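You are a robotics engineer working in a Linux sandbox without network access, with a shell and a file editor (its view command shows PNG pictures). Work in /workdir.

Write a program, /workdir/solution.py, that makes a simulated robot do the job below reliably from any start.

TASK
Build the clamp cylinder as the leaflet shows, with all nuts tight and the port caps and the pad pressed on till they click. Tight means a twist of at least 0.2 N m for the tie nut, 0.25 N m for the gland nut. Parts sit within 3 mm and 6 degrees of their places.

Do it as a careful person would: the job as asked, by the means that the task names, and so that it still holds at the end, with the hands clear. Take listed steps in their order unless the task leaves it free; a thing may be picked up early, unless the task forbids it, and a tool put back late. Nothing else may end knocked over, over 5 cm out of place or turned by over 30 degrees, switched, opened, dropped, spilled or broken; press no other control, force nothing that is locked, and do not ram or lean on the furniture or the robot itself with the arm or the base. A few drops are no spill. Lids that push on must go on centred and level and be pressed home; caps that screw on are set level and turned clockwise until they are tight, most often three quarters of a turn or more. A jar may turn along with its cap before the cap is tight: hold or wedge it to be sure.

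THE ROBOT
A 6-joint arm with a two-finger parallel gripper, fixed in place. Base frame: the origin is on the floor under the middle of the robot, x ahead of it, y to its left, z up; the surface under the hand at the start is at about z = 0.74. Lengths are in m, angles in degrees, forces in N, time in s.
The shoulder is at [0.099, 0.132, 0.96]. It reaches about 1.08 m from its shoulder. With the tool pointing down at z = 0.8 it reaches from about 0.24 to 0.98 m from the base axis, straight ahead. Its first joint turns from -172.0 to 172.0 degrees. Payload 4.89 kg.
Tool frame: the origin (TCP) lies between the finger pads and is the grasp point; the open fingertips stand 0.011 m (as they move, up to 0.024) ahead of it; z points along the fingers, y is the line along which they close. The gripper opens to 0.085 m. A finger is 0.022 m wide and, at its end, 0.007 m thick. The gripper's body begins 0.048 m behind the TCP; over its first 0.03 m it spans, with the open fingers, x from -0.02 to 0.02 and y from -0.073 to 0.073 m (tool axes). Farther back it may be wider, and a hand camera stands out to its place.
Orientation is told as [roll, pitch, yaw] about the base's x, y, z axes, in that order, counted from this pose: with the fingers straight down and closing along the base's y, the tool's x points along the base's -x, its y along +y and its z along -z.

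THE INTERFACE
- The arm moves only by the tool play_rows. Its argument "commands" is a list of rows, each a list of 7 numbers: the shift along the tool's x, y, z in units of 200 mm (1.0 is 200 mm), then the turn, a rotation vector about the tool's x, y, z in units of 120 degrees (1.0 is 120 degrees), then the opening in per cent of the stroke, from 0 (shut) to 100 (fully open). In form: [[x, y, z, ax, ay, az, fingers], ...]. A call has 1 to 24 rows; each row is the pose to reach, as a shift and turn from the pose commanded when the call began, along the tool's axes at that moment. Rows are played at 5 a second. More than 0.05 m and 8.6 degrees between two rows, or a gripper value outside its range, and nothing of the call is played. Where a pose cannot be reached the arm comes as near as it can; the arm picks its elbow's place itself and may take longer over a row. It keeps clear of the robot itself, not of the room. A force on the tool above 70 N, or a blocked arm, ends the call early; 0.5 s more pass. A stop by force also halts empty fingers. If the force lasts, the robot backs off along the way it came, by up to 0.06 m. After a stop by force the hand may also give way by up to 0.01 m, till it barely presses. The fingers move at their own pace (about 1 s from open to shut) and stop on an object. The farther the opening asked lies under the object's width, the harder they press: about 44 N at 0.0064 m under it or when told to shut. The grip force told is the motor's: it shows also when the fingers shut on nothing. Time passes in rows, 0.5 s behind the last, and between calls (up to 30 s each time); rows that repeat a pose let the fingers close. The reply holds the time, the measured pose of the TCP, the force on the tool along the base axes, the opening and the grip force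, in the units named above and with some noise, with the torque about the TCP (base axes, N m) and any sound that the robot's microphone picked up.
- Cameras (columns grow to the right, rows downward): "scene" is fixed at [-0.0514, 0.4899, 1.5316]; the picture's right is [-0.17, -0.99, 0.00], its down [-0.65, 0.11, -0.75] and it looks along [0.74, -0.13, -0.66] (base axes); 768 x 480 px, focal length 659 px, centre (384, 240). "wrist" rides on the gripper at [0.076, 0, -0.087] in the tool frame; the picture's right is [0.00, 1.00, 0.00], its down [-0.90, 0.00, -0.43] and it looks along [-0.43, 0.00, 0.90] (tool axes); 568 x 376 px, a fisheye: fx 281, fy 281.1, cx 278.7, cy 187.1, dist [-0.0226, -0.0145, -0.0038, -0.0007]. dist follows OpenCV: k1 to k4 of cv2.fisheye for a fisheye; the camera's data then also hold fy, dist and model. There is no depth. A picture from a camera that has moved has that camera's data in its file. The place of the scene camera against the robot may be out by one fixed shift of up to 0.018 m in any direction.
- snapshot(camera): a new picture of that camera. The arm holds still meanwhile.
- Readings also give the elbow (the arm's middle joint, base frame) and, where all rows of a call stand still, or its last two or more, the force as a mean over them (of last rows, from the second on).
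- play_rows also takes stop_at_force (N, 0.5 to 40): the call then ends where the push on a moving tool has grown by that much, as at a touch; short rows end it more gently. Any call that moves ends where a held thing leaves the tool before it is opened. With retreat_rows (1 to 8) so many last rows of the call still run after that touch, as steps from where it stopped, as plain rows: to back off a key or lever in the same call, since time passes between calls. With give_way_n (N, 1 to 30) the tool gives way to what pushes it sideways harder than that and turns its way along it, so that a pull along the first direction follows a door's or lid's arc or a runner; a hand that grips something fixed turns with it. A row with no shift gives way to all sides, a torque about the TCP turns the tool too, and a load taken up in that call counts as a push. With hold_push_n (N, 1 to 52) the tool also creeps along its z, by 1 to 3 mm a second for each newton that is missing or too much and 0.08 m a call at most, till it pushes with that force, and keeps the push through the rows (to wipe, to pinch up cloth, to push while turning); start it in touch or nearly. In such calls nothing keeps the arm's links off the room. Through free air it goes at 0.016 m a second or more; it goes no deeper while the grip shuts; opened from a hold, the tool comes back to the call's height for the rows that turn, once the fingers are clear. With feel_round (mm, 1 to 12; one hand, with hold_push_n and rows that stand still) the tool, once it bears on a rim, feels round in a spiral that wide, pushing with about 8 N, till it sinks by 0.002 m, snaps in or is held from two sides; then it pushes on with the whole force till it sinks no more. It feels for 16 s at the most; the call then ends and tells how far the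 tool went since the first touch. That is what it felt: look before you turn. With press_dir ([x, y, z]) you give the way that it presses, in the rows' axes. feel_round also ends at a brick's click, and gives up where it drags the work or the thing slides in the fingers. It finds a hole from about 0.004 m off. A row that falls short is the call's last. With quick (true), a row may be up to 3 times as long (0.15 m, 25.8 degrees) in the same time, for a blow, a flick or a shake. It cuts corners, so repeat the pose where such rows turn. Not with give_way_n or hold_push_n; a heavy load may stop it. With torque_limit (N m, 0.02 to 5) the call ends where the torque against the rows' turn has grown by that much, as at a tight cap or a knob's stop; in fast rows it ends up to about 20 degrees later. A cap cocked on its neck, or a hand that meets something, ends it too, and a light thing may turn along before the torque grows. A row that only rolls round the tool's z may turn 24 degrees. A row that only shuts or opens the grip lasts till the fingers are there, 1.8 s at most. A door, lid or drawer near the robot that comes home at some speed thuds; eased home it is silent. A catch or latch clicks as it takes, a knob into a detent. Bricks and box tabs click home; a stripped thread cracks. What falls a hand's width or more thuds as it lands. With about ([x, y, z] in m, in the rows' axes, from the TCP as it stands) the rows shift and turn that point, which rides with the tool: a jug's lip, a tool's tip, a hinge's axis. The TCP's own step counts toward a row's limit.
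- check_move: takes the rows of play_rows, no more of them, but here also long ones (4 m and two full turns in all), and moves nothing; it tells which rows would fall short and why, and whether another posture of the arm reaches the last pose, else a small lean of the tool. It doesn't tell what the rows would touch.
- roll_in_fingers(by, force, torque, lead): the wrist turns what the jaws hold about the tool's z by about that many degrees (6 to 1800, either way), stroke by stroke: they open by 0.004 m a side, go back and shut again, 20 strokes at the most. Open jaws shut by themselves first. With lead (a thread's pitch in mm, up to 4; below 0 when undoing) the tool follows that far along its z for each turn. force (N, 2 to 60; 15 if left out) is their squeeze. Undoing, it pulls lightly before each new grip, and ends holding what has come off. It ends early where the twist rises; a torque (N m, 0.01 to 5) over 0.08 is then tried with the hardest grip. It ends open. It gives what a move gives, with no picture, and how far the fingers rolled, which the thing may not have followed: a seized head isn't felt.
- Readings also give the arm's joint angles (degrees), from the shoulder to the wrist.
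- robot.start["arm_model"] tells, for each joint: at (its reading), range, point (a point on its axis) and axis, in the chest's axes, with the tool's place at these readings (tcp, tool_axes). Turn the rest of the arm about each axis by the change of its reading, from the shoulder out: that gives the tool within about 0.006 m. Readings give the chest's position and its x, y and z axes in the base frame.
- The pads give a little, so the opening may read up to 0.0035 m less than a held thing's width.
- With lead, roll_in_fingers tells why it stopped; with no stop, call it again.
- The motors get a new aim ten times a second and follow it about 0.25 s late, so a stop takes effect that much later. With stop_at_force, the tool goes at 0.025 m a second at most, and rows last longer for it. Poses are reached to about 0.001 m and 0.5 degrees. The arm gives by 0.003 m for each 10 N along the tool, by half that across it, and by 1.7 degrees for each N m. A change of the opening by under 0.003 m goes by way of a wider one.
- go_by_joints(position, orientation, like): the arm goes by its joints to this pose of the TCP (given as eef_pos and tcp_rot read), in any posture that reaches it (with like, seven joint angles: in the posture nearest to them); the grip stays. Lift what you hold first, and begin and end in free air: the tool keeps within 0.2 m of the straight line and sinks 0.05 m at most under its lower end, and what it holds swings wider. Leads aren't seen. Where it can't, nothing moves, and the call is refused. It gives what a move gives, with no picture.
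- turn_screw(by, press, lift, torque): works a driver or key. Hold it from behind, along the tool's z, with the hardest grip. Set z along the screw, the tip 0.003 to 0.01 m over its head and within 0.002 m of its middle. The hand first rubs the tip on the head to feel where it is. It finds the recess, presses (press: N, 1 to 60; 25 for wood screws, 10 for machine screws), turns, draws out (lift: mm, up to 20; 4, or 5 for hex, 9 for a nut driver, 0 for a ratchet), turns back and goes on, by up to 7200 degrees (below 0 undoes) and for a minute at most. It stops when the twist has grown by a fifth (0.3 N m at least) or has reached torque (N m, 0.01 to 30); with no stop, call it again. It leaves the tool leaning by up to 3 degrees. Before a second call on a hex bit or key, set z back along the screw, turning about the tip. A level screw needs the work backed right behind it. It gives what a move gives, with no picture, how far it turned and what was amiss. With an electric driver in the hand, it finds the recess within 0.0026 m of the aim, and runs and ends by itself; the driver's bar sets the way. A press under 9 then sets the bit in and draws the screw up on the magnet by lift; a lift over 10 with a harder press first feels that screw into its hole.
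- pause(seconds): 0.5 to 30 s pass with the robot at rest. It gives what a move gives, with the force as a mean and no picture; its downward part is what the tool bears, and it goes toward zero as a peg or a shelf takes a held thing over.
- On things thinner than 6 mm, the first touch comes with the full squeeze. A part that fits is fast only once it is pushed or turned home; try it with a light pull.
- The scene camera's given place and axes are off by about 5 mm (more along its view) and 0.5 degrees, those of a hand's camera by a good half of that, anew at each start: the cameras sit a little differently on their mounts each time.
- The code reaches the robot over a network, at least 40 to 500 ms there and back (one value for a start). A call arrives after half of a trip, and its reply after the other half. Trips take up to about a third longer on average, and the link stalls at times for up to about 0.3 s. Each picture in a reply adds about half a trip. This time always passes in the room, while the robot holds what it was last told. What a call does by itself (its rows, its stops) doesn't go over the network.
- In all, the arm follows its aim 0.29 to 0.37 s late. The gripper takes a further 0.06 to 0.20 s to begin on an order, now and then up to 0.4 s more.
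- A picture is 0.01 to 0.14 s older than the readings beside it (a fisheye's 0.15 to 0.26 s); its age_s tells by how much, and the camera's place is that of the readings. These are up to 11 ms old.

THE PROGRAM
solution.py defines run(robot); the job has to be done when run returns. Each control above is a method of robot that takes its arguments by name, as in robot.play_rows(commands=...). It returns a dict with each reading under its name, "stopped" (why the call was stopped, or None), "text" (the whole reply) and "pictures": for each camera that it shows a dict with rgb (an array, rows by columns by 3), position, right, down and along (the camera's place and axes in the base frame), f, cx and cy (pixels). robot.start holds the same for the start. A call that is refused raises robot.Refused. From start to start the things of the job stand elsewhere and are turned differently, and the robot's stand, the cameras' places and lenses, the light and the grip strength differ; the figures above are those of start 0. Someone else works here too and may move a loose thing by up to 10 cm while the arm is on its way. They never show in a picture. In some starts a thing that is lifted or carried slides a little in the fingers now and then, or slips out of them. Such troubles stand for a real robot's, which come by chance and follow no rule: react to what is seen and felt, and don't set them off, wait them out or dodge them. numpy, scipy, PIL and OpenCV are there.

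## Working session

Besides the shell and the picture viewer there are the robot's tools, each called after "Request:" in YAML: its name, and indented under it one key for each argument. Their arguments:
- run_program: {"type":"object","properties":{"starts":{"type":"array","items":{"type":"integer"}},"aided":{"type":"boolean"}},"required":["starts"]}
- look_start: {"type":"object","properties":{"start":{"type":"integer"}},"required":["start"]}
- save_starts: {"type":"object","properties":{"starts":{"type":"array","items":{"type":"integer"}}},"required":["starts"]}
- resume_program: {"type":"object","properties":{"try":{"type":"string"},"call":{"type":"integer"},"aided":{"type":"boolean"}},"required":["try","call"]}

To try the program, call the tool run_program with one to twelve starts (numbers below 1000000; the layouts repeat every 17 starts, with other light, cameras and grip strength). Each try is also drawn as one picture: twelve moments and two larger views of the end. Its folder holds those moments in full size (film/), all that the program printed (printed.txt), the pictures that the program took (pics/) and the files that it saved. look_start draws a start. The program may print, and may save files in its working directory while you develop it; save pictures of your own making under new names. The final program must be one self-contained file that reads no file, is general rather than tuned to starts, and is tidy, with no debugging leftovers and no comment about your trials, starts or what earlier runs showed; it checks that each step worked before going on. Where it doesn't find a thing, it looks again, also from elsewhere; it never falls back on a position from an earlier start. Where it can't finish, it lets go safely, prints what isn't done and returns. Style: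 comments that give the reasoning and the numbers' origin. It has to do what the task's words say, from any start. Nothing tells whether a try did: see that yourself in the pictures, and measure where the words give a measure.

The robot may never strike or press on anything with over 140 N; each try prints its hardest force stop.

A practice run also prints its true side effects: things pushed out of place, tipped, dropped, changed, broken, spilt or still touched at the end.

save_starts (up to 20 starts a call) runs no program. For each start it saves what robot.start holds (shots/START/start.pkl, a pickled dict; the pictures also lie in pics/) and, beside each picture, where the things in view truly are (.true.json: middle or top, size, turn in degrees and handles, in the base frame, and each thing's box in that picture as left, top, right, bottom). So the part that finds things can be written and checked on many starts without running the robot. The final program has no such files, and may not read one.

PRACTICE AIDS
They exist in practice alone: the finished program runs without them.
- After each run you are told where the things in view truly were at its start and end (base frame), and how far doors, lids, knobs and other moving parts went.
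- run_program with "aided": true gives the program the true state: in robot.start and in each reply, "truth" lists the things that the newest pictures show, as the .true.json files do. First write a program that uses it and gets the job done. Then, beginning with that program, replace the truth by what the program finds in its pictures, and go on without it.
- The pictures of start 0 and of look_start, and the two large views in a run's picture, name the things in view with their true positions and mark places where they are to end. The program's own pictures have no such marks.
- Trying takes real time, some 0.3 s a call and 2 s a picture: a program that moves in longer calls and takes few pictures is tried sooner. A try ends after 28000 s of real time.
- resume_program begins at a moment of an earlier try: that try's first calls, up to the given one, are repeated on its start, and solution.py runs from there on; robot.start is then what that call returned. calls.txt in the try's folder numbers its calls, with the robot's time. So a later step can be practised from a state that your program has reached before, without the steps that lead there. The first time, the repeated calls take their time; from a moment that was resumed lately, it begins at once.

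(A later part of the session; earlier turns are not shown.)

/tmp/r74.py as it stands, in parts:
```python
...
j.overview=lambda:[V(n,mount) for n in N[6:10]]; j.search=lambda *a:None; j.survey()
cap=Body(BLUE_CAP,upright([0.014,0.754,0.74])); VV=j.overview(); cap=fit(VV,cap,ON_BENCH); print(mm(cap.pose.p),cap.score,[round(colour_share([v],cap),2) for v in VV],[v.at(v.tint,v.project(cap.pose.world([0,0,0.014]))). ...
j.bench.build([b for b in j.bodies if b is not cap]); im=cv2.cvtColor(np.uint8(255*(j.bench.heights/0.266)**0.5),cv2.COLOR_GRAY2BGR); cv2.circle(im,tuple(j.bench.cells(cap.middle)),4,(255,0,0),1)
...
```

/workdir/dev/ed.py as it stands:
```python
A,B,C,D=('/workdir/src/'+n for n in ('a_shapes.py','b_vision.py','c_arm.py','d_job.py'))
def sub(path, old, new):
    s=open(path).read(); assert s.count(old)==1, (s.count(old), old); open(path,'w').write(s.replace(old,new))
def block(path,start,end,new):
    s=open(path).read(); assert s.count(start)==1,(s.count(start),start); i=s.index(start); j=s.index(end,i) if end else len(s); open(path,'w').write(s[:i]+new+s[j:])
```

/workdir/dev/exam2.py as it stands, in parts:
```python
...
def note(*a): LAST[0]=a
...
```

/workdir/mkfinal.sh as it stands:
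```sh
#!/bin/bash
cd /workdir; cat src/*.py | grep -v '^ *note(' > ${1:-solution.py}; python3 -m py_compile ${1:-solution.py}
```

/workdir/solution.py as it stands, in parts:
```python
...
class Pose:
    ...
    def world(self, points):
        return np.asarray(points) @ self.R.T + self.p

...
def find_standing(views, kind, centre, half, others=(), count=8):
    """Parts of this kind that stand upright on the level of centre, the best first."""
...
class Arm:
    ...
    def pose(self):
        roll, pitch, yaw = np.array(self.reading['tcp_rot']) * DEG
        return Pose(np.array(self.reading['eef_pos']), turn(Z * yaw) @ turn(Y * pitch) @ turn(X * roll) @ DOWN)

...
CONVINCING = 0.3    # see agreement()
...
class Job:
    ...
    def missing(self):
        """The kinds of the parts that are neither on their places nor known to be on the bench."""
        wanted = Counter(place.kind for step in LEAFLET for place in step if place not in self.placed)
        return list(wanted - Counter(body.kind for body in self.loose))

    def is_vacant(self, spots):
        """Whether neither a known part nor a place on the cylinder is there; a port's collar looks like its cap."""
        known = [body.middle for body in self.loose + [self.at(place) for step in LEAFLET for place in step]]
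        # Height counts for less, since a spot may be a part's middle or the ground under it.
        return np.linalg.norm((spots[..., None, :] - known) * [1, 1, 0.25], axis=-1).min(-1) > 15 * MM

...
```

View /workdir/v/a.png

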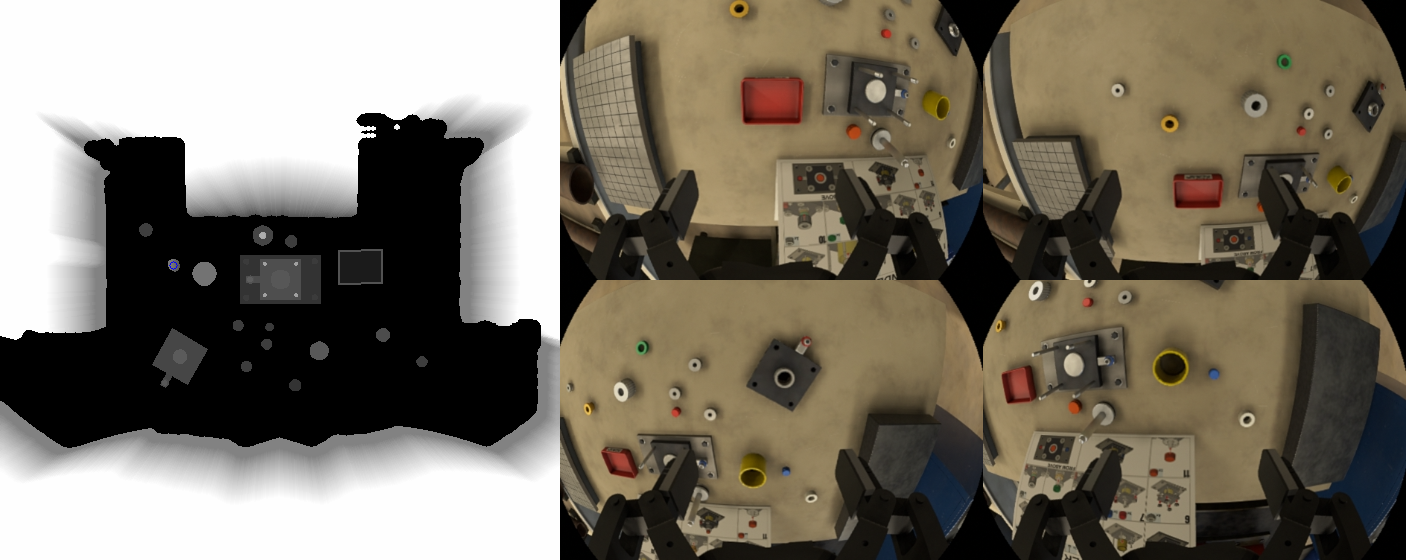

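```bash
cd /workdir; cat > /tmp/e5.py <<'EOF'
exec(open('/workdir/dev/ed.py').read())
block(D,"        found = [body for kind in self.missing()\n","        note('survey'",'''        for _ in range(2):  # a part that others hide in some pictures scores well only once those are known
            found = [body for kind in self.missing()
                     for body in find_standing(views, kind, self.base.pose.world([0, 0.07, 0]), 0.5, self.bodies)]
            for body in sorted(found, key=lambda body: -body.score):
                if body.score > CONVINCING and body.kind in self.missing() and self.is_vacant(body.middle):
                    self.loose.append(body)
''')
EOF
python3 /tmp/e5.py; sed -i 's/; j.loose.append(cap)/; cap=[b for b in j.loose if b.kind is BLUE_CAP][0]/' /tmp/r74.py; python3 /tmp/r74.py | cut -c1-200; ./mkfinal.sh; awk 'length>120{print FILENAME": "FNR}' solution.py; grep -n "mm(\|note(\|open(\|pickle\|truth" solution.py; cp -r src bak/src_024; cp solution.py bak/final_024.py; diff bak/final_023.py solution.py
```

```text
[0, 5, 7, 10, 12, 15, 19, 22, 25, 27, 30, 34]
[280.0, 719.2, 739.7] 0.4932403308038323
   # survey 0 [('tie nut', 0.46), ('tie nut', 0.38), ('blue port cap', 0.39)] missing [] tray [([-200.4, -30.8, 0.0], np.float64(0.53))]
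[13.7, 753.5, 740.0] 0.25696474540178776 [np.float64(0.0), np.float64(0.0), np.float64(0.85), np.float64(0.89)] [array([-0.33, -0.02, -0.16], dtype=float32), array([-0.18, -0.01, -0.2 ], dtype=float32
(Grasp(facing=np.float64(5.497787143782138), lean=np.float64(0.0), shift=0, right=0.0), 0.035)
1217,1221c1217,1222
<         found = [body for kind in self.missing()
<                  for body in find_standing(views, kind, self.base.pose.world([0, 0.07, 0]), 0.5, self.bodies)]
<         for body in sorted(found, key=lambda body: -body.score):
<             if body.score > CONVINCING and body.kind in self.missing() and self.is_vacant(body.middle):
<                 self.loose.append(body)
---
>         for _ in range(2):  # a part that others hide in some pictures scores well only once those are known
>             found = [body for kind in self.missing()
>                      for body in find_standing(views, kind, self.base.pose.world([0, 0.07, 0]), 0.5, self.bodies)]
>             for body in sorted(found, key=lambda body: -body.score):
>                 if body.score > CONVINCING and body.kind in self.missing() and self.is_vacant(body.middle):
>                     self.loose.append(body)
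```

Request:
run_program:
  starts: [77,78,79,80,81,82,83,84,85,86,87,91]

```text
start 77: the program ran to its end; ended at 1996 s after 999 calls; force stops 0; side effects: none; picture: runs/024_start77/film.png
truly, at the start (base frame, m): cylinder barrel middle [0.202, 0.75, 0.767], turned -123.0 degrees; piston rod middle [0.226, 0.534, 0.802], turned 47.0 degrees; stop ring middle [0.07, 0.853, 0.748], turned 19.0 degrees; cylinder head middle [0.009, 0.562, 0.757], turned -106.0 degrees; gland bush middle [0.607, 0.855, 0.752], turned 27.0 degrees; wiper middle [0.748, 0.677, 0.745], turned 175.0 degrees; tie nut middle [0.429, 0.595, 0.748], turned 148.0 degrees; tie nut middle [0.555, 0.526, 0.748], turned -107.0 degrees; tie nut middle [0.131, 0.63, 0.748], turned 130.0 degrees; tie nut middle [0.182, 0.662, 0.748], turned 95.0 degrees; port cap middle [-0.024, 0.852, 0.747], turned -138.0 degrees; port cap middle [0.418, 0.824, 0.747], turned -41.0 degrees; gland nut middle [0.653, 0.642, 0.756], turned 34.0 degrees; clamp pad middle [0.549, 0.608, 0.748], turned -174.0 degrees
truly, at the end (base frame, m): cylinder barrel middle [0.381, 0.72, 0.793], turned -107.0 degrees; piston rod middle [0.381, 0.719, 0.835], turned 77.0 degrees; cylinder head middle [0.398, 0.719, 0.834], turned 0.0 degrees; tie nut middle [0.419, 0.681, 0.844], turned -77.0 degrees; tie nut middle [0.341, 0.759, 0.844], turned 34.0 degrees; tie nut middle [0.341, 0.681, 0.844], turned 71.0 degrees; tie nut middle [0.419, 0.759, 0.845], turned 139.0 degrees; port cap middle [0.304, 0.72, 0.776], turned 59.0 degrees; port cap middle [0.457, 0.719, 0.847], turned 4.0 degrees; gland nut middle [0.381, 0.719, 0.859], turned -173.0 degrees; clamp pad middle [0.381, 0.719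, 0.896], turned -128.0 degrees; leaflet middle [0.323, 0.959, 0.873], turned 0.0 degrees; scrap tray middle [0.58, 0.75, 0.754], turned 0.0 degrees
tie nut: tight at 0.31 N m or more
blue port cap: clicked
red port cap: clicked
gland nut: tight at 0.43 N m or more
clamp pad: clicked
The clamp cylinder is built.

start 78: the program ran to its end; ended at 1625 s after 788 calls; force stops 0; side effects: none; picture: runs/024_start78/film.png
truly, at the start (base frame, m): cylinder barrel middle [0.776, 0.398, 0.767], turned 151.0 degrees; piston rod middle [0.879, 0.306, 0.802], turned -89.0 degrees; stop ring middle [0.602, 0.284, 0.748], turned 73.0 degrees; cylinder head middle [0.532, 0.477, 0.757], turned -166.0 degrees; gland bush middle [0.686, 0.022, 0.752], turned 89.0 degrees; wiper middle [0.652, 0.227, 0.745], turned -110.0 degrees; tie nut middle [0.6, 0.173, 0.748], turned -64.0 degrees; tie nut middle [0.882, 0.151, 0.748], turned -125.0 degrees; tie nut middle [0.901, -0.033, 0.748], turned -27.0 degrees; tie nut middle [0.708, -0.133, 0.748], turned -41.0 degrees; port cap middle [0.903, 0.542, 0.747], turned 129.0 degrees; port cap middle [0.783, -0.136, 0.747], turned -161.0 degrees; gland nut middle [0.898, -0.158, 0.756], turned -104.0 degrees; clamp pad middle [0.555, 0.094, 0.748], turned 168.0 degrees; scrap tray middle [0.8, 0.02, 0.754], turned -90.0 degrees
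truly, at the end (base frame, m): cylinder barrel middle [0.77, 0.219, 0.793], turned 137.0 degrees; piston rod middle [0.77, 0.219, 0.835], turned -104.0 degrees; cylinder head middle [0.77, 0.202, 0.834], turned -91.0 degrees; tie nut middle [0.731, 0.259, 0.844], turned -131.0 degrees; tie nut middle [0.731, 0.181, 0.844], turned -62.0 degrees; tie nut middle [0.809, 0.259, 0.844], turned 46.0 degrees; tie nut middle [0.809, 0.181, 0.845], turned 1.0 degrees; port cap middle [0.77, 0.296, 0.776], turned 16.0 degrees; port cap middle [0.768, 0.143, 0.847], turned -150.0 degrees; gland nut middle [0.77, 0.219, 0.859], turned 49.0 degrees; clamp pad middle [0.77, 0.219, 0.896], turned 168.0 degrees; leaflet middle [1.024, 0.226, 0.873], turned -90.0 degrees; scrap tray middle [0.8, 0.02, 0.754], turned -90.0 degrees
barrel: the fingers met something on the way down
tie nut: tight at 0.32 N m or more
blue port cap: clicked
red port cap: clicked
gland nut: tight at 0.39 N m or more
clamp pad: clicked
The clamp cylinder is built.

start 79: the program ran to its end; ended at 2106 s after 995 calls; force stops 0; side effects: none; picture: runs/024_start79/film.png
truly, at the start (base frame, m): cylinder barrel middle [0.16, 0.579, 0.767], turned -135.0 degrees; piston rod middle [-0.038, 0.8, 0.802], turned 136.0 degrees; stop ring middle [0.176, 0.783, 0.748], turned -60.0 degrees; cylinder head middle [0.029, 0.575, 0.757], turned -1.0 degrees; gland bush middle [0.306, 0.499, 0.752], turned -172.0 degrees; wiper middle [0.36, 0.575, 0.745], turned -44.0 degrees; tie nut middle [0.491, 0.398, 0.748], turned -5.0 degrees; tie nut middle [0.338, 0.438, 0.748], turned -131.0 degrees; tie nut middle [0.16, 0.689, 0.748], turned -68.0 degrees; tie nut middle [0.512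, 0.587, 0.748], turned 133.0 degrees; port cap middle [0.024, 0.744, 0.747], turned 90.0 degrees; port cap middle [0.369, 0.771, 0.747], turned -111.0 degrees; gland nut middle [0.434, 0.53, 0.756], turned 111.0 degrees; clamp pad middle [0.578, 0.591, 0.748], turned -82.0 degrees; scrap tray middle [0.53, 0.7, 0.754], turned 0.0 degrees
truly, at the end (base frame, m): cylinder barrel middle [0.331, 0.67, 0.793], turned -104.0 degrees; cylinder head middle [0.348, 0.669, 0.834], turned -1.0 degrees; tie nut middle [0.369, 0.709, 0.845], turned 85.0 degrees; tie nut middle [0.291, 0.631, 0.844], turned -151.0 degrees; tie nut middle [0.291, 0.709, 0.844], turned 22.0 degrees; tie nut middle [0.369, 0.631, 0.844], turned -111.0 degrees; port cap middle [0.254, 0.67, 0.776], turned 16.0 degrees; port cap middle [0.407, 0.669, 0.847], turned 103.0 degrees; gland nut middle [0.331, 0.669, 0.859], turned -84.0 degrees; clamp pad middle [0.33, 0.67, 0.896], turned -37.0 degrees; leaflet middle [0.3, 0.934, 0.873], turned 0.0 degrees; scrap tray middle [0.53, 0.7, 0.754], turned 0.0 degrees
tie nut: it slipped out of the fingers
tie nut: tight at 0.31 N m or more
blue port cap: clicked
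red port cap: clicked
gland nut: it slipped out of the fingers
gland nut: it slipped out of the fingers
gland nut: tight at 0.45 N m or more
clamp pad: clicked
The clamp cylinder is built.

start 80: the program ran to its end; ended at 2015 s after 962 calls; force stops 0; side effects: none; picture: runs/024_start80/film.png
truly, at the start (base frame, m): cylinder barrel middle [0.312, 0.364, 0.767], turned -79.0 degrees; piston rod middle [0.123, 0.658, 0.802], turned 58.0 degrees; stop ring middle [0.036, 0.783, 0.748], turned 48.0 degrees; cylinder head middle [0.034, 0.468, 0.757], turned -134.0 degrees; gland bush middle [0.559, 0.788, 0.752], turned 149.0 degrees; wiper middle [0.382, 0.73, 0.745], turned 7.0 degrees; tie nut middle [0.276, 0.443, 0.748], turned 109.0 degrees; tie nut middle [0.526, 0.507, 0.748], turned -22.0 degrees; tie nut middle [0.738, 0.543, 0.748], turned 162.0 degrees; tie nut middle [0.391, 0.449, 0.748], turned 149.0 degrees; port cap middle [0.194, 0.497, 0.747], turned -71.0 degrees; port cap middle [0.474, 0.348, 0.747], turned -84.0 degrees; gland nut middle [0.694, 0.413, 0.756], turned 41.0 degrees; clamp pad middle [0.746, 0.708, 0.748], turned 31.0 degrees
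truly, at the end (base frame, m): cylinder barrel middle [0.33, 0.62, 0.793], turned -36.0 degrees; cylinder head middle [0.348, 0.619, 0.834], turned 0.0 degrees; tie nut middle [0.291, 0.581, 0.844], turned 76.0 degrees; tie nut middle [0.369, 0.581, 0.844], turned 129.0 degrees; tie nut middle [0.291, 0.659, 0.844], turned -39.0 degrees; tie nut middle [0.369, 0.659, 0.845], turned -109.0 degrees; port cap middle [0.254, 0.62, 0.776], turned -130.0 degrees; port cap middle [0.407, 0.619, 0.847], turned -24.0 degrees; gland nut middle [0.331, 0.619, 0.859], turned -143.0 degrees; clamp pad middle [0.33, 0.619, 0.896], turned 91.0 degrees; leaflet middle [0.3, 0.884, 0.873], turned 0.0 degrees; scrap tray middle [0.53, 0.65, 0.754], turned 0.0 degrees
piston rod: it slipped out of the fingers
tie nut: tight at 0.31 N m or more
blue port cap: clicked
red port cap: clicked
gland nut: it is no longer where it was seen
gland nut: tight at 0.40 N m or more
clamp pad: clicked
The clamp cylinder is built.

start 81: the program ran to its end; ended at 1886 s after 897 calls; force stops 0; side effects: none; picture: runs/024_start81/film.png
truly, at the start (base frame, m): cylinder barrel middle [0.177, 0.346, 0.767], turned -135.0 degrees; piston rod middle [0.154, 0.549, 0.802], turned 20.0 degrees; stop ring middle [0.134, 0.629, 0.748], turned -75.0 degrees; cylinder head middle [0.023, 0.492, 0.757], turned 62.0 degrees; gland bush middle [0.675, 0.679, 0.752], turned -114.0 degrees; wiper middle [0.444, 0.683, 0.745], turned 15.0 degrees; tie nut middle [0.093, 0.741, 0.748], turned 141.0 degrees; tie nut middle [0.398, 0.33, 0.748], turned 144.0 degrees; tie nut middle [0.326, 0.438, 0.748], turned -45.0 degrees; tie nut middle [0.385, 0.469, 0.748], turned -11.0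 degrees; port cap middle [0.138, 0.461, 0.747], turned 179.0 degrees; port cap middle [0.751, 0.584, 0.747], turned 34.0 degrees; gland nut middle [0.58, 0.495, 0.756], turned -15.0 degrees; clamp pad middle [0.673, 0.351, 0.748], turned 142.0 degrees; scrap tray middle [0.58, 0.6, 0.754], turned 0.0 degrees
truly, at the end (base frame, m): cylinder barrel middle [0.38, 0.57, 0.793], turned -85.0 degrees; cylinder head middle [0.398, 0.569, 0.834], turned 0.0 degrees; tie nut middle [0.341, 0.609, 0.844], turned -107.0 degrees; tie nut middle [0.341, 0.531, 0.844], turned 124.0 degrees; tie nut middle [0.419, 0.609, 0.845], turned 40.0 degrees; tie nut middle [0.419, 0.531, 0.844], turned -168.0 degrees; port cap middle [0.304, 0.57, 0.776], turned 115.0 degrees; port cap middle [0.457, 0.569, 0.847], turned 4.0 degrees; gland nut middle [0.381, 0.569, 0.859], turned 152.0 degrees; clamp pad middle [0.381, 0.57, 0.896], turned -143.0 degrees; leaflet middle [0.417, 0.826, 0.873], turned 1.0 degrees; scrap tray middle [0.58, 0.6, 0.754], turned 0.0 degrees
barrel: it is no longer where it was seen
tie nut: tight at 0.31 N m or more
blue port cap: clicked
red port cap: clicked
gland nut: tight at 0.42 N m or more
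clamp pad: clicked
The clamp cylinder is built.

start 82: the program ran to its end; ended at 1900 s after 894 calls; force stops 0; side effects: none; picture: runs/024_start82/film.png
truly, at the start (base frame, m): cylinder barrel middle [0.256, 0.65, 0.767], turned -135.0 degrees; piston rod middle [0.419, 0.786, 0.802], turned 58.0 degrees; stop ring middle [0.51, 0.773, 0.748], turned -87.0 degrees; cylinder head middle [0.141, 0.506, 0.757], turned -21.0 degrees; gland bush middle [0.606, 0.573, 0.752], turned 13.0 degrees; wiper middle [0.649, 0.489, 0.745], turned 24.0 degrees; tie nut middle [0.346, 0.439, 0.748], turned 85.0 degrees; tie nut middle [0.489, 0.437, 0.748], turned 155.0 degrees; tie nut middle [0.334, 0.542, 0.748], turned -86.0 degrees; tie nut middle [0.388, 0.505, 0.748], turned 80.0 degrees; port cap middle [0.308, 0.799, 0.747], turned -83.0 degrees; port cap middle [0.65, 0.791, 0.747], turned -165.0 degrees; gland nut middle [0.566, 0.417, 0.756], turned 109.0 degrees; clamp pad middle [0.831, 0.489, 0.748], turned -65.0 degrees
truly, at the end (base frame, m): cylinder barrel middle [0.481, 0.67, 0.793], turned -105.0 degrees; piston rod middle [0.48, 0.67, 0.835], turned 88.0 degrees; cylinder head middle [0.497, 0.669, 0.834], turned -1.0 degrees; tie nut middle [0.441, 0.631, 0.844], turned 50.0 degrees; tie nut middle [0.441, 0.709, 0.844], turned -51.0 degrees; tie nut middle [0.519, 0.631, 0.844], turned -131.0 degrees; tie nut middle [0.519, 0.709, 0.845], turned 154.0 degrees; port cap middle [0.404, 0.67, 0.776], turned -146.0 degrees; port cap middle [0.556, 0.668, 0.847], turned 153.0 degrees; gland nut middle [0.48, 0.67, 0.859], turned -84.0 degrees; clamp pad middle [0.48, 0.67, 0.896], turned -6.0 degrees; leaflet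 middle [0.45, 0.934, 0.873], turned 0.0 degrees; scrap tray middle [0.68, 0.7, 0.754], turned 0.0 degrees
tie nut: tight at 0.31 N m or more
blue port cap: clicked
red port cap: clicked
gland nut: tight at 0.40 N m or more
clamp pad: clicked
The clamp cylinder is built.

start 83: the program ran to its end; ended at 1785 s after 876 calls; force stops 0; side effects: none; picture: runs/024_start83/film.png
truly, at the start (base frame, m): cylinder barrel middle [0.456, 0.182, 0.767], turned -115.0 degrees; piston rod middle [0.592, 0.469, 0.802], turned -7.0 degrees; stop ring middle [0.54, 0.543, 0.748], turned 127.0 degrees; cylinder head middle [0.432, 0.505, 0.757], turned -52.0 degrees; gland bush middle [0.923, 0.013, 0.752], turned 170.0 degrees; wiper middle [0.826, 0.322, 0.745], turned 176.0 degrees; tie nut middle [0.406, 0.355, 0.748], turned -103.0 degrees; tie nut middle [0.611, 0.217, 0.748], turned 77.0 degrees; tie nut middle [0.549, 0.372, 0.748], turned -13.0 degrees; tie nut middle [0.772, 0.395, 0.748], turned 51.0 degrees; port cap middle [0.534, 0.2, 0.747], turned 178.0 degrees; port cap middle [0.841, 0.003, 0.747], turned -98.0 degrees; gland nut middle [0.686, 0.173, 0.756], turned -5.0 degrees; clamp pad middle [0.766, 0.03, 0.748], turned -140.0 degrees
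truly, at the end (base frame, m): cylinder barrel middle [0.707, 0.311, 0.793], turned -70.0 degrees; cylinder head middle [0.719, 0.298, 0.834], turned -46.0 degrees; tie nut middle [0.652, 0.311, 0.844], turned -158.0 degrees; tie nut middle [0.762, 0.311, 0.845], turned 137.0 degrees; tie nut middle [0.707, 0.256, 0.844], turned 85.0 degrees; tie nut middle [0.707, 0.366, 0.844], turned 156.0 degrees; port cap middle [0.653, 0.365, 0.776], turned 115.0 degrees; port cap middle [0.76, 0.256, 0.847], turned -37.0 degrees; gland nut middle [0.707, 0.311, 0.859], turned 133.0 degrees; clamp pad middle [0.707, 0.311, 0.896], turned -78.0 degrees; leaflet middle [0.872, 0.519, 0.873], turned -45.0 degrees; scrap tray middle [0.87, 0.191, 0.754], turned -45.0 degrees
tie nut: tight at 0.31 N m or more
blue port cap: clicked
red port cap: clicked
gland nut: tight at 0.39 N m or more
clamp pad: clicked
The clamp cylinder is built.

start 84: the program ran to its end; ended at 1931 s after 880 calls; force stops 0; side effects: none; picture: runs/024_start84/film.png
truly, at the start (base frame, m): cylinder barrel middle [0.529, -0.05, 0.767], turned -161.0 degrees; piston rod middle [0.626, 0.001, 0.802], turned -167.0 degrees; stop ring middle [0.366, 0.027, 0.748], turned 36.0 degrees; cylinder head middle [0.623, 0.166, 0.757], turned -114.0 degrees; gland bush middle [0.436, -0.32, 0.752], turned -126.0 degrees; wiper middle [0.509, -0.177, 0.745], turned -37.0 degrees; tie nut middle [0.837, 0.071, 0.748], turned 19.0 degrees; tie nut middle [0.713, -0.018, 0.748], turned 108.0 degrees; tie nut middle [0.618, -0.32, 0.748], turned 54.0 degrees; tie nut middle [0.441, -0.25, 0.748], turned 4.0 degrees; port cap middle [0.781, -0.096, 0.747], turned -126.0 degrees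; port cap middle [0.517, -0.35, 0.747], turned -154.0 degrees; gland nut middle [0.756, -0.544, 0.756], turned 40.0 degrees; clamp pad middle [0.528, -0.447, 0.748], turned -31.0 degrees
truly, at the end (base frame, m): cylinder barrel middle [0.67, -0.18, 0.793], turned -132.0 degrees; piston rod middle [0.67, -0.18, 0.835], turned -152.0 degrees; cylinder head middle [0.669, -0.197, 0.834], turned -91.0 degrees; tie nut middle [0.709, -0.141, 0.844], turned 53.0 degrees; tie nut middle [0.631, -0.219, 0.844], turned -166.0 degrees; tie nut middle [0.709, -0.219, 0.845], turned 136.0 degrees; tie nut middle [0.631, -0.141, 0.844], turned -19.0 degrees; port cap middle [0.67, -0.104, 0.776], turned 174.0 degrees; port cap middle [0.668, -0.256, 0.847], turned -112.0 degrees; gland nut middle [0.67, -0.18, 0.859], turned -170.0 degrees; clamp pad middle [0.67, -0.18, 0.896], turned 29.0 degrees; leaflet middle [0.918, -0.2, 0.873], turned -91.0 degrees; scrap tray middle [0.7, -0.38, 0.754], turned -90.0 degrees
tie nut: it is no longer where it was seen
tie nut: tight at 0.30 N m or more
blue port cap: clicked
red port cap: clicked
gland nut: tight at 0.40 N m or more
clamp pad: clicked
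The clamp cylinder is built.

start 85: the program ran to its end; ended at 1660 s after 779 calls; force stops 0; side effects: none; picture: runs/024_start85/film.png
truly, at the start (base frame, m): cylinder barrel middle [0.538, 0.715, 0.767], turned -56.0 degrees; piston rod middle [0.618, 0.312, 0.802], turned 96.0 degrees; stop ring middle [0.48, 0.367, 0.748], turned 134.0 degrees; cylinder head middle [0.678, 0.541, 0.757], turned -50.0 degrees; gland bush middle [0.758, 0.02, 0.752], turned -40.0 degrees; wiper middle [0.699, 0.222, 0.745], turned 161.0 degrees; tie nut middle [0.526, 0.487, 0.748], turned -128.0 degrees; tie nut middle [0.63, 0.458, 0.748], turned -46.0 degrees; tie nut middle [0.945, 0.074, 0.748], turned 120.0 degrees; tie nut middle [0.52, 0.408, 0.748], turned 148.0 degrees; port cap middle [0.479, 0.537, 0.747], turned 31.0 degrees; port cap middle [0.814, 0.447, 0.747], turned 78.0 degrees; gland nut middle [0.945, -0.022, 0.756], turned 70.0 degrees; clamp pad middle [0.887, 0.365, 0.748], turned -18.0 degrees; spray bottle middle [0.24, 1.032, 1.095], turned -135.0 degrees
truly, at the end (base frame, m): cylinder barrel middle [0.743, 0.346, 0.793], turned -81.0 degrees; piston rod middle [0.742, 0.347, 0.835], turned 125.0 degrees; cylinder head middle [0.754, 0.334, 0.834], turned -45.0 degrees; tie nut middle [0.798, 0.347, 0.845], turned -86.0 degrees; tie nut middle [0.742, 0.291, 0.844], turned 57.0 degrees; tie nut middle [0.742, 0.402, 0.844], turned -115.0 degrees; tie nut middle [0.687, 0.347, 0.844], turned 91.0 degrees; port cap middle [0.689, 0.4, 0.776], turned -134.0 degrees; port cap middle [0.796, 0.292, 0.847], turned 121.0 degrees; gland nut middle [0.742, 0.346, 0.859], turned -126.0 degrees; clamp pad middle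 [0.742, 0.347, 0.896], turned -55.0 degrees; leaflet middle [0.908, 0.554, 0.873], turned -45.0 degrees; scrap tray middle [0.905, 0.226, 0.754], turned -45.0 degrees
tie nut: tight at 0.31 N m or more
blue port cap: it has slid in the fingers
blue port cap: clicked
red port cap: clicked
gland nut: tight at 0.43 N m or more
clamp pad: clicked
The clamp cylinder is built.

start 86: the program ran to its end; ended at 1845 s after 840 calls; force stops 0; side effects: none; picture: runs/024_start86/film.png
truly, at the start (base frame, m): cylinder barrel middle [0.851, -0.284, 0.767], turned -126.0 degrees; piston rod middle [0.507, -0.327, 0.802], turned 164.0 degrees; stop ring middle [0.686, -0.497, 0.748], turned -68.0 degrees; cylinder head middle [0.661, -0.178, 0.757], turned -136.0 degrees; gland bush middle [0.429, -0.749, 0.752], turned -116.0 degrees; wiper middle [0.587, -0.572, 0.745], turned 163.0 degrees; tie nut middle [0.795, -0.335, 0.748], turned -31.0 degrees; tie nut middle [0.614, -0.278, 0.748], turned -28.0 degrees; tie nut middle [0.563, -0.629, 0.748], turned -46.0 degrees; tie nut middle [0.386, -0.826, 0.748], turned -4.0 degrees; port cap middle [0.743, -0.306, 0.747], turned -26.0 degrees; port cap middle [0.434, -0.38, 0.747], turned 115.0 degrees; gland nut middle [0.334, -0.359, 0.756], turned -113.0 degrees; clamp pad middle [0.362, -0.477, 0.748], turned 137.0 degrees
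truly, at the end (base frame, m): cylinder barrel middle [0.558, -0.46, 0.793], turned -141.0 degrees; piston rod middle [0.558, -0.46, 0.835], turned 165.0 degrees; cylinder head middle [0.546, -0.471, 0.834], turned -136.0 degrees; tie nut middle [0.503, -0.46, 0.844], turned 40.0 degrees; tie nut middle [0.559, -0.404, 0.844], turned -98.0 degrees; tie nut middle [0.559, -0.515, 0.845], turned -31.0 degrees; tie nut middle [0.614, -0.46, 0.844], turned 114.0 degrees; port cap middle [0.612, -0.406, 0.776], turned -114.0 degrees; port cap middle [0.504, -0.513, 0.847], turned 128.0 degrees; gland nut middle [0.558, -0.459, 0.859], turned 24.0 degrees; clamp pad middle [0.558, -0.46, 0.896], turned 167.0 degrees; leaflet middle [0.766, -0.625, 0.873], turned -135.0 degrees; scrap tray middle [0.438, -0.622, 0.754], turned -135.0 degrees
tie nut: tight at 0.31 N m or more
blue port cap: it is no longer where it was seen
blue port cap: clicked
red port cap: clicked
gland nut: tight at 0.40 N m or more
clamp pad: clicked
The clamp cylinder is built.

start 87: the program ran to its end; ended at 1836 s after 939 calls; force stops 0; side effects: none; picture: runs/024_start87/film.png
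truly, at the start (base frame, m): cylinder barrel middle [0.189, 0.563, 0.767], turned -66.0 degrees; piston rod middle [0.111, 0.829, 0.802], turned 172.0 degrees; stop ring middle [-0.03, 0.907, 0.748], turned 74.0 degrees; cylinder head middle [-0.026, 0.684, 0.757], turned 133.0 degrees; gland bush middle [0.481, 0.511, 0.752], turned -165.0 degrees; wiper middle [0.101, 0.764, 0.745], turned -137.0 degrees; tie nut middle [0.218, 0.824, 0.748], turned -48.0 degrees; tie nut middle [0.524, 0.637, 0.748], turned -155.0 degrees; tie nut middle [0.245, 0.486, 0.748], turned 83.0 degrees; tie nut middle [0.41, 0.412, 0.748], turned 174.0 degrees; port cap middle [0.165, 0.855, 0.747], turned -172.0 degrees; port cap middle [0.368, 0.536, 0.747], turned -41.0 degrees; gland nut middle [0.325, 0.617, 0.756], turned 1.0 degrees; clamp pad middle [0.467, 0.664, 0.748], turned 147.0 degrees
truly, at the end (base frame, m): cylinder barrel middle [0.281, 0.72, 0.793], turned -36.0 degrees; piston rod middle [0.28, 0.72, 0.835], turned -172.0 degrees; cylinder head middle [0.298, 0.719, 0.834], turned 0.0 degrees; tie nut middle [0.241, 0.759, 0.844], turned 54.0 degrees; tie nut middle [0.319, 0.681, 0.844], turned -31.0 degrees; tie nut middle [0.241, 0.681, 0.844], turned 43.0 degrees; tie nut middle [0.319, 0.759, 0.845], turned -116.0 degrees; port cap middle [0.204, 0.72, 0.776], turned 113.0 degrees; port cap middle [0.357, 0.719, 0.847], turned 3.0 degrees; gland nut middle [0.281, 0.719, 0.859], turned 142.0 degrees; clamp pad middle [0.28, 0.72, 0.896], turned 177.0 degrees; leaflet middle [0.25, 0.984, 0.873], turned 0.0 degrees; scrap tray middle [0.48, 0.75, 0.754], turned 0.0 degrees
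tie nut: tight at 0.34 N m or more
blue port cap: clicked
red port cap: clicked
gland nut: tight at 0.38 N m or more
clamp pad: clicked
The clamp cylinder is built.

start 91: the program ran to its end; ended at 2155 s after 945 calls; force stops 0; side effects: none; picture: runs/024_start91/film.png
truly, at the start (base frame, m): cylinder barrel middle [0.09, 0.734, 0.767], turned -16.0 degrees; piston rod middle [0.236, 0.83, 0.802], turned -109.0 degrees; stop ring middle [-0.057, 0.844, 0.748], turned -149.0 degrees; cylinder head middle [0.02, 0.513, 0.757], turned -120.0 degrees; gland bush middle [0.536, 0.581, 0.752], turned 74.0 degrees; wiper middle [0.316, 0.456, 0.745], turned -41.0 degrees; tie nut middle [0.195, 0.502, 0.748], turned -107.0 degrees; tie nut middle [0.245, 0.558, 0.748], turned -104.0 degrees; tie nut middle [0.634, 0.514, 0.748], turned -54.0 degrees; tie nut middle [0.173, 0.605, 0.748], turned -130.0 degrees; port cap middle [0.014, 0.754, 0.747], turned -163.0 degrees; port cap middle [0.252, 0.601, 0.747], turned -8.0 degrees; gland nut middle [0.377, 0.541, 0.756], turned 5.0 degrees; clamp pad middle [0.307, 0.815, 0.748], turned -118.0 degrees
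truly, at the end (base frame, m): cylinder barrel middle [0.28, 0.72, 0.793], turned -4.0 degrees; piston rod middle [0.281, 0.72, 0.835], turned -94.0 degrees; cylinder head middle [0.298, 0.72, 0.834], turned 0.0 degrees; tie nut middle [0.241, 0.681, 0.844], turned -141.0 degrees; tie nut middle [0.319, 0.759, 0.845], turned -35.0 degrees; tie nut middle [0.319, 0.681, 0.844], turned -179.0 degrees; tie nut middle [0.241, 0.759, 0.844], turned 111.0 degrees; port cap middle [0.204, 0.72, 0.776], turned 111.0 degrees; port cap middle [0.357, 0.719, 0.847], turned 27.0 degrees; gland nut middle [0.281, 0.72, 0.859], turned 136.0 degrees; clamp pad middle [0.281, 0.72, 0.896], turned 1.0 degrees; leaflet middle [0.26, 0.978, 0.873], turned 0.0 degrees; scrap tray middle [0.48, 0.75, 0.754], turned 0.0 degrees
tie nut: it slipped out of the fingers
tie nut: its thread has not caught
tie nut: its thread has not caught
tie nut: its thread has not caught
tie nut: it slipped out of the fingers
tie nut: tight at 0.31 N m or more
blue port cap: clicked
red port cap: clicked
gland nut: it slipped out of the fingers
gland nut: tight at 0.39 N m or more
clamp pad: clicked
The clamp cylinder is built.
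```

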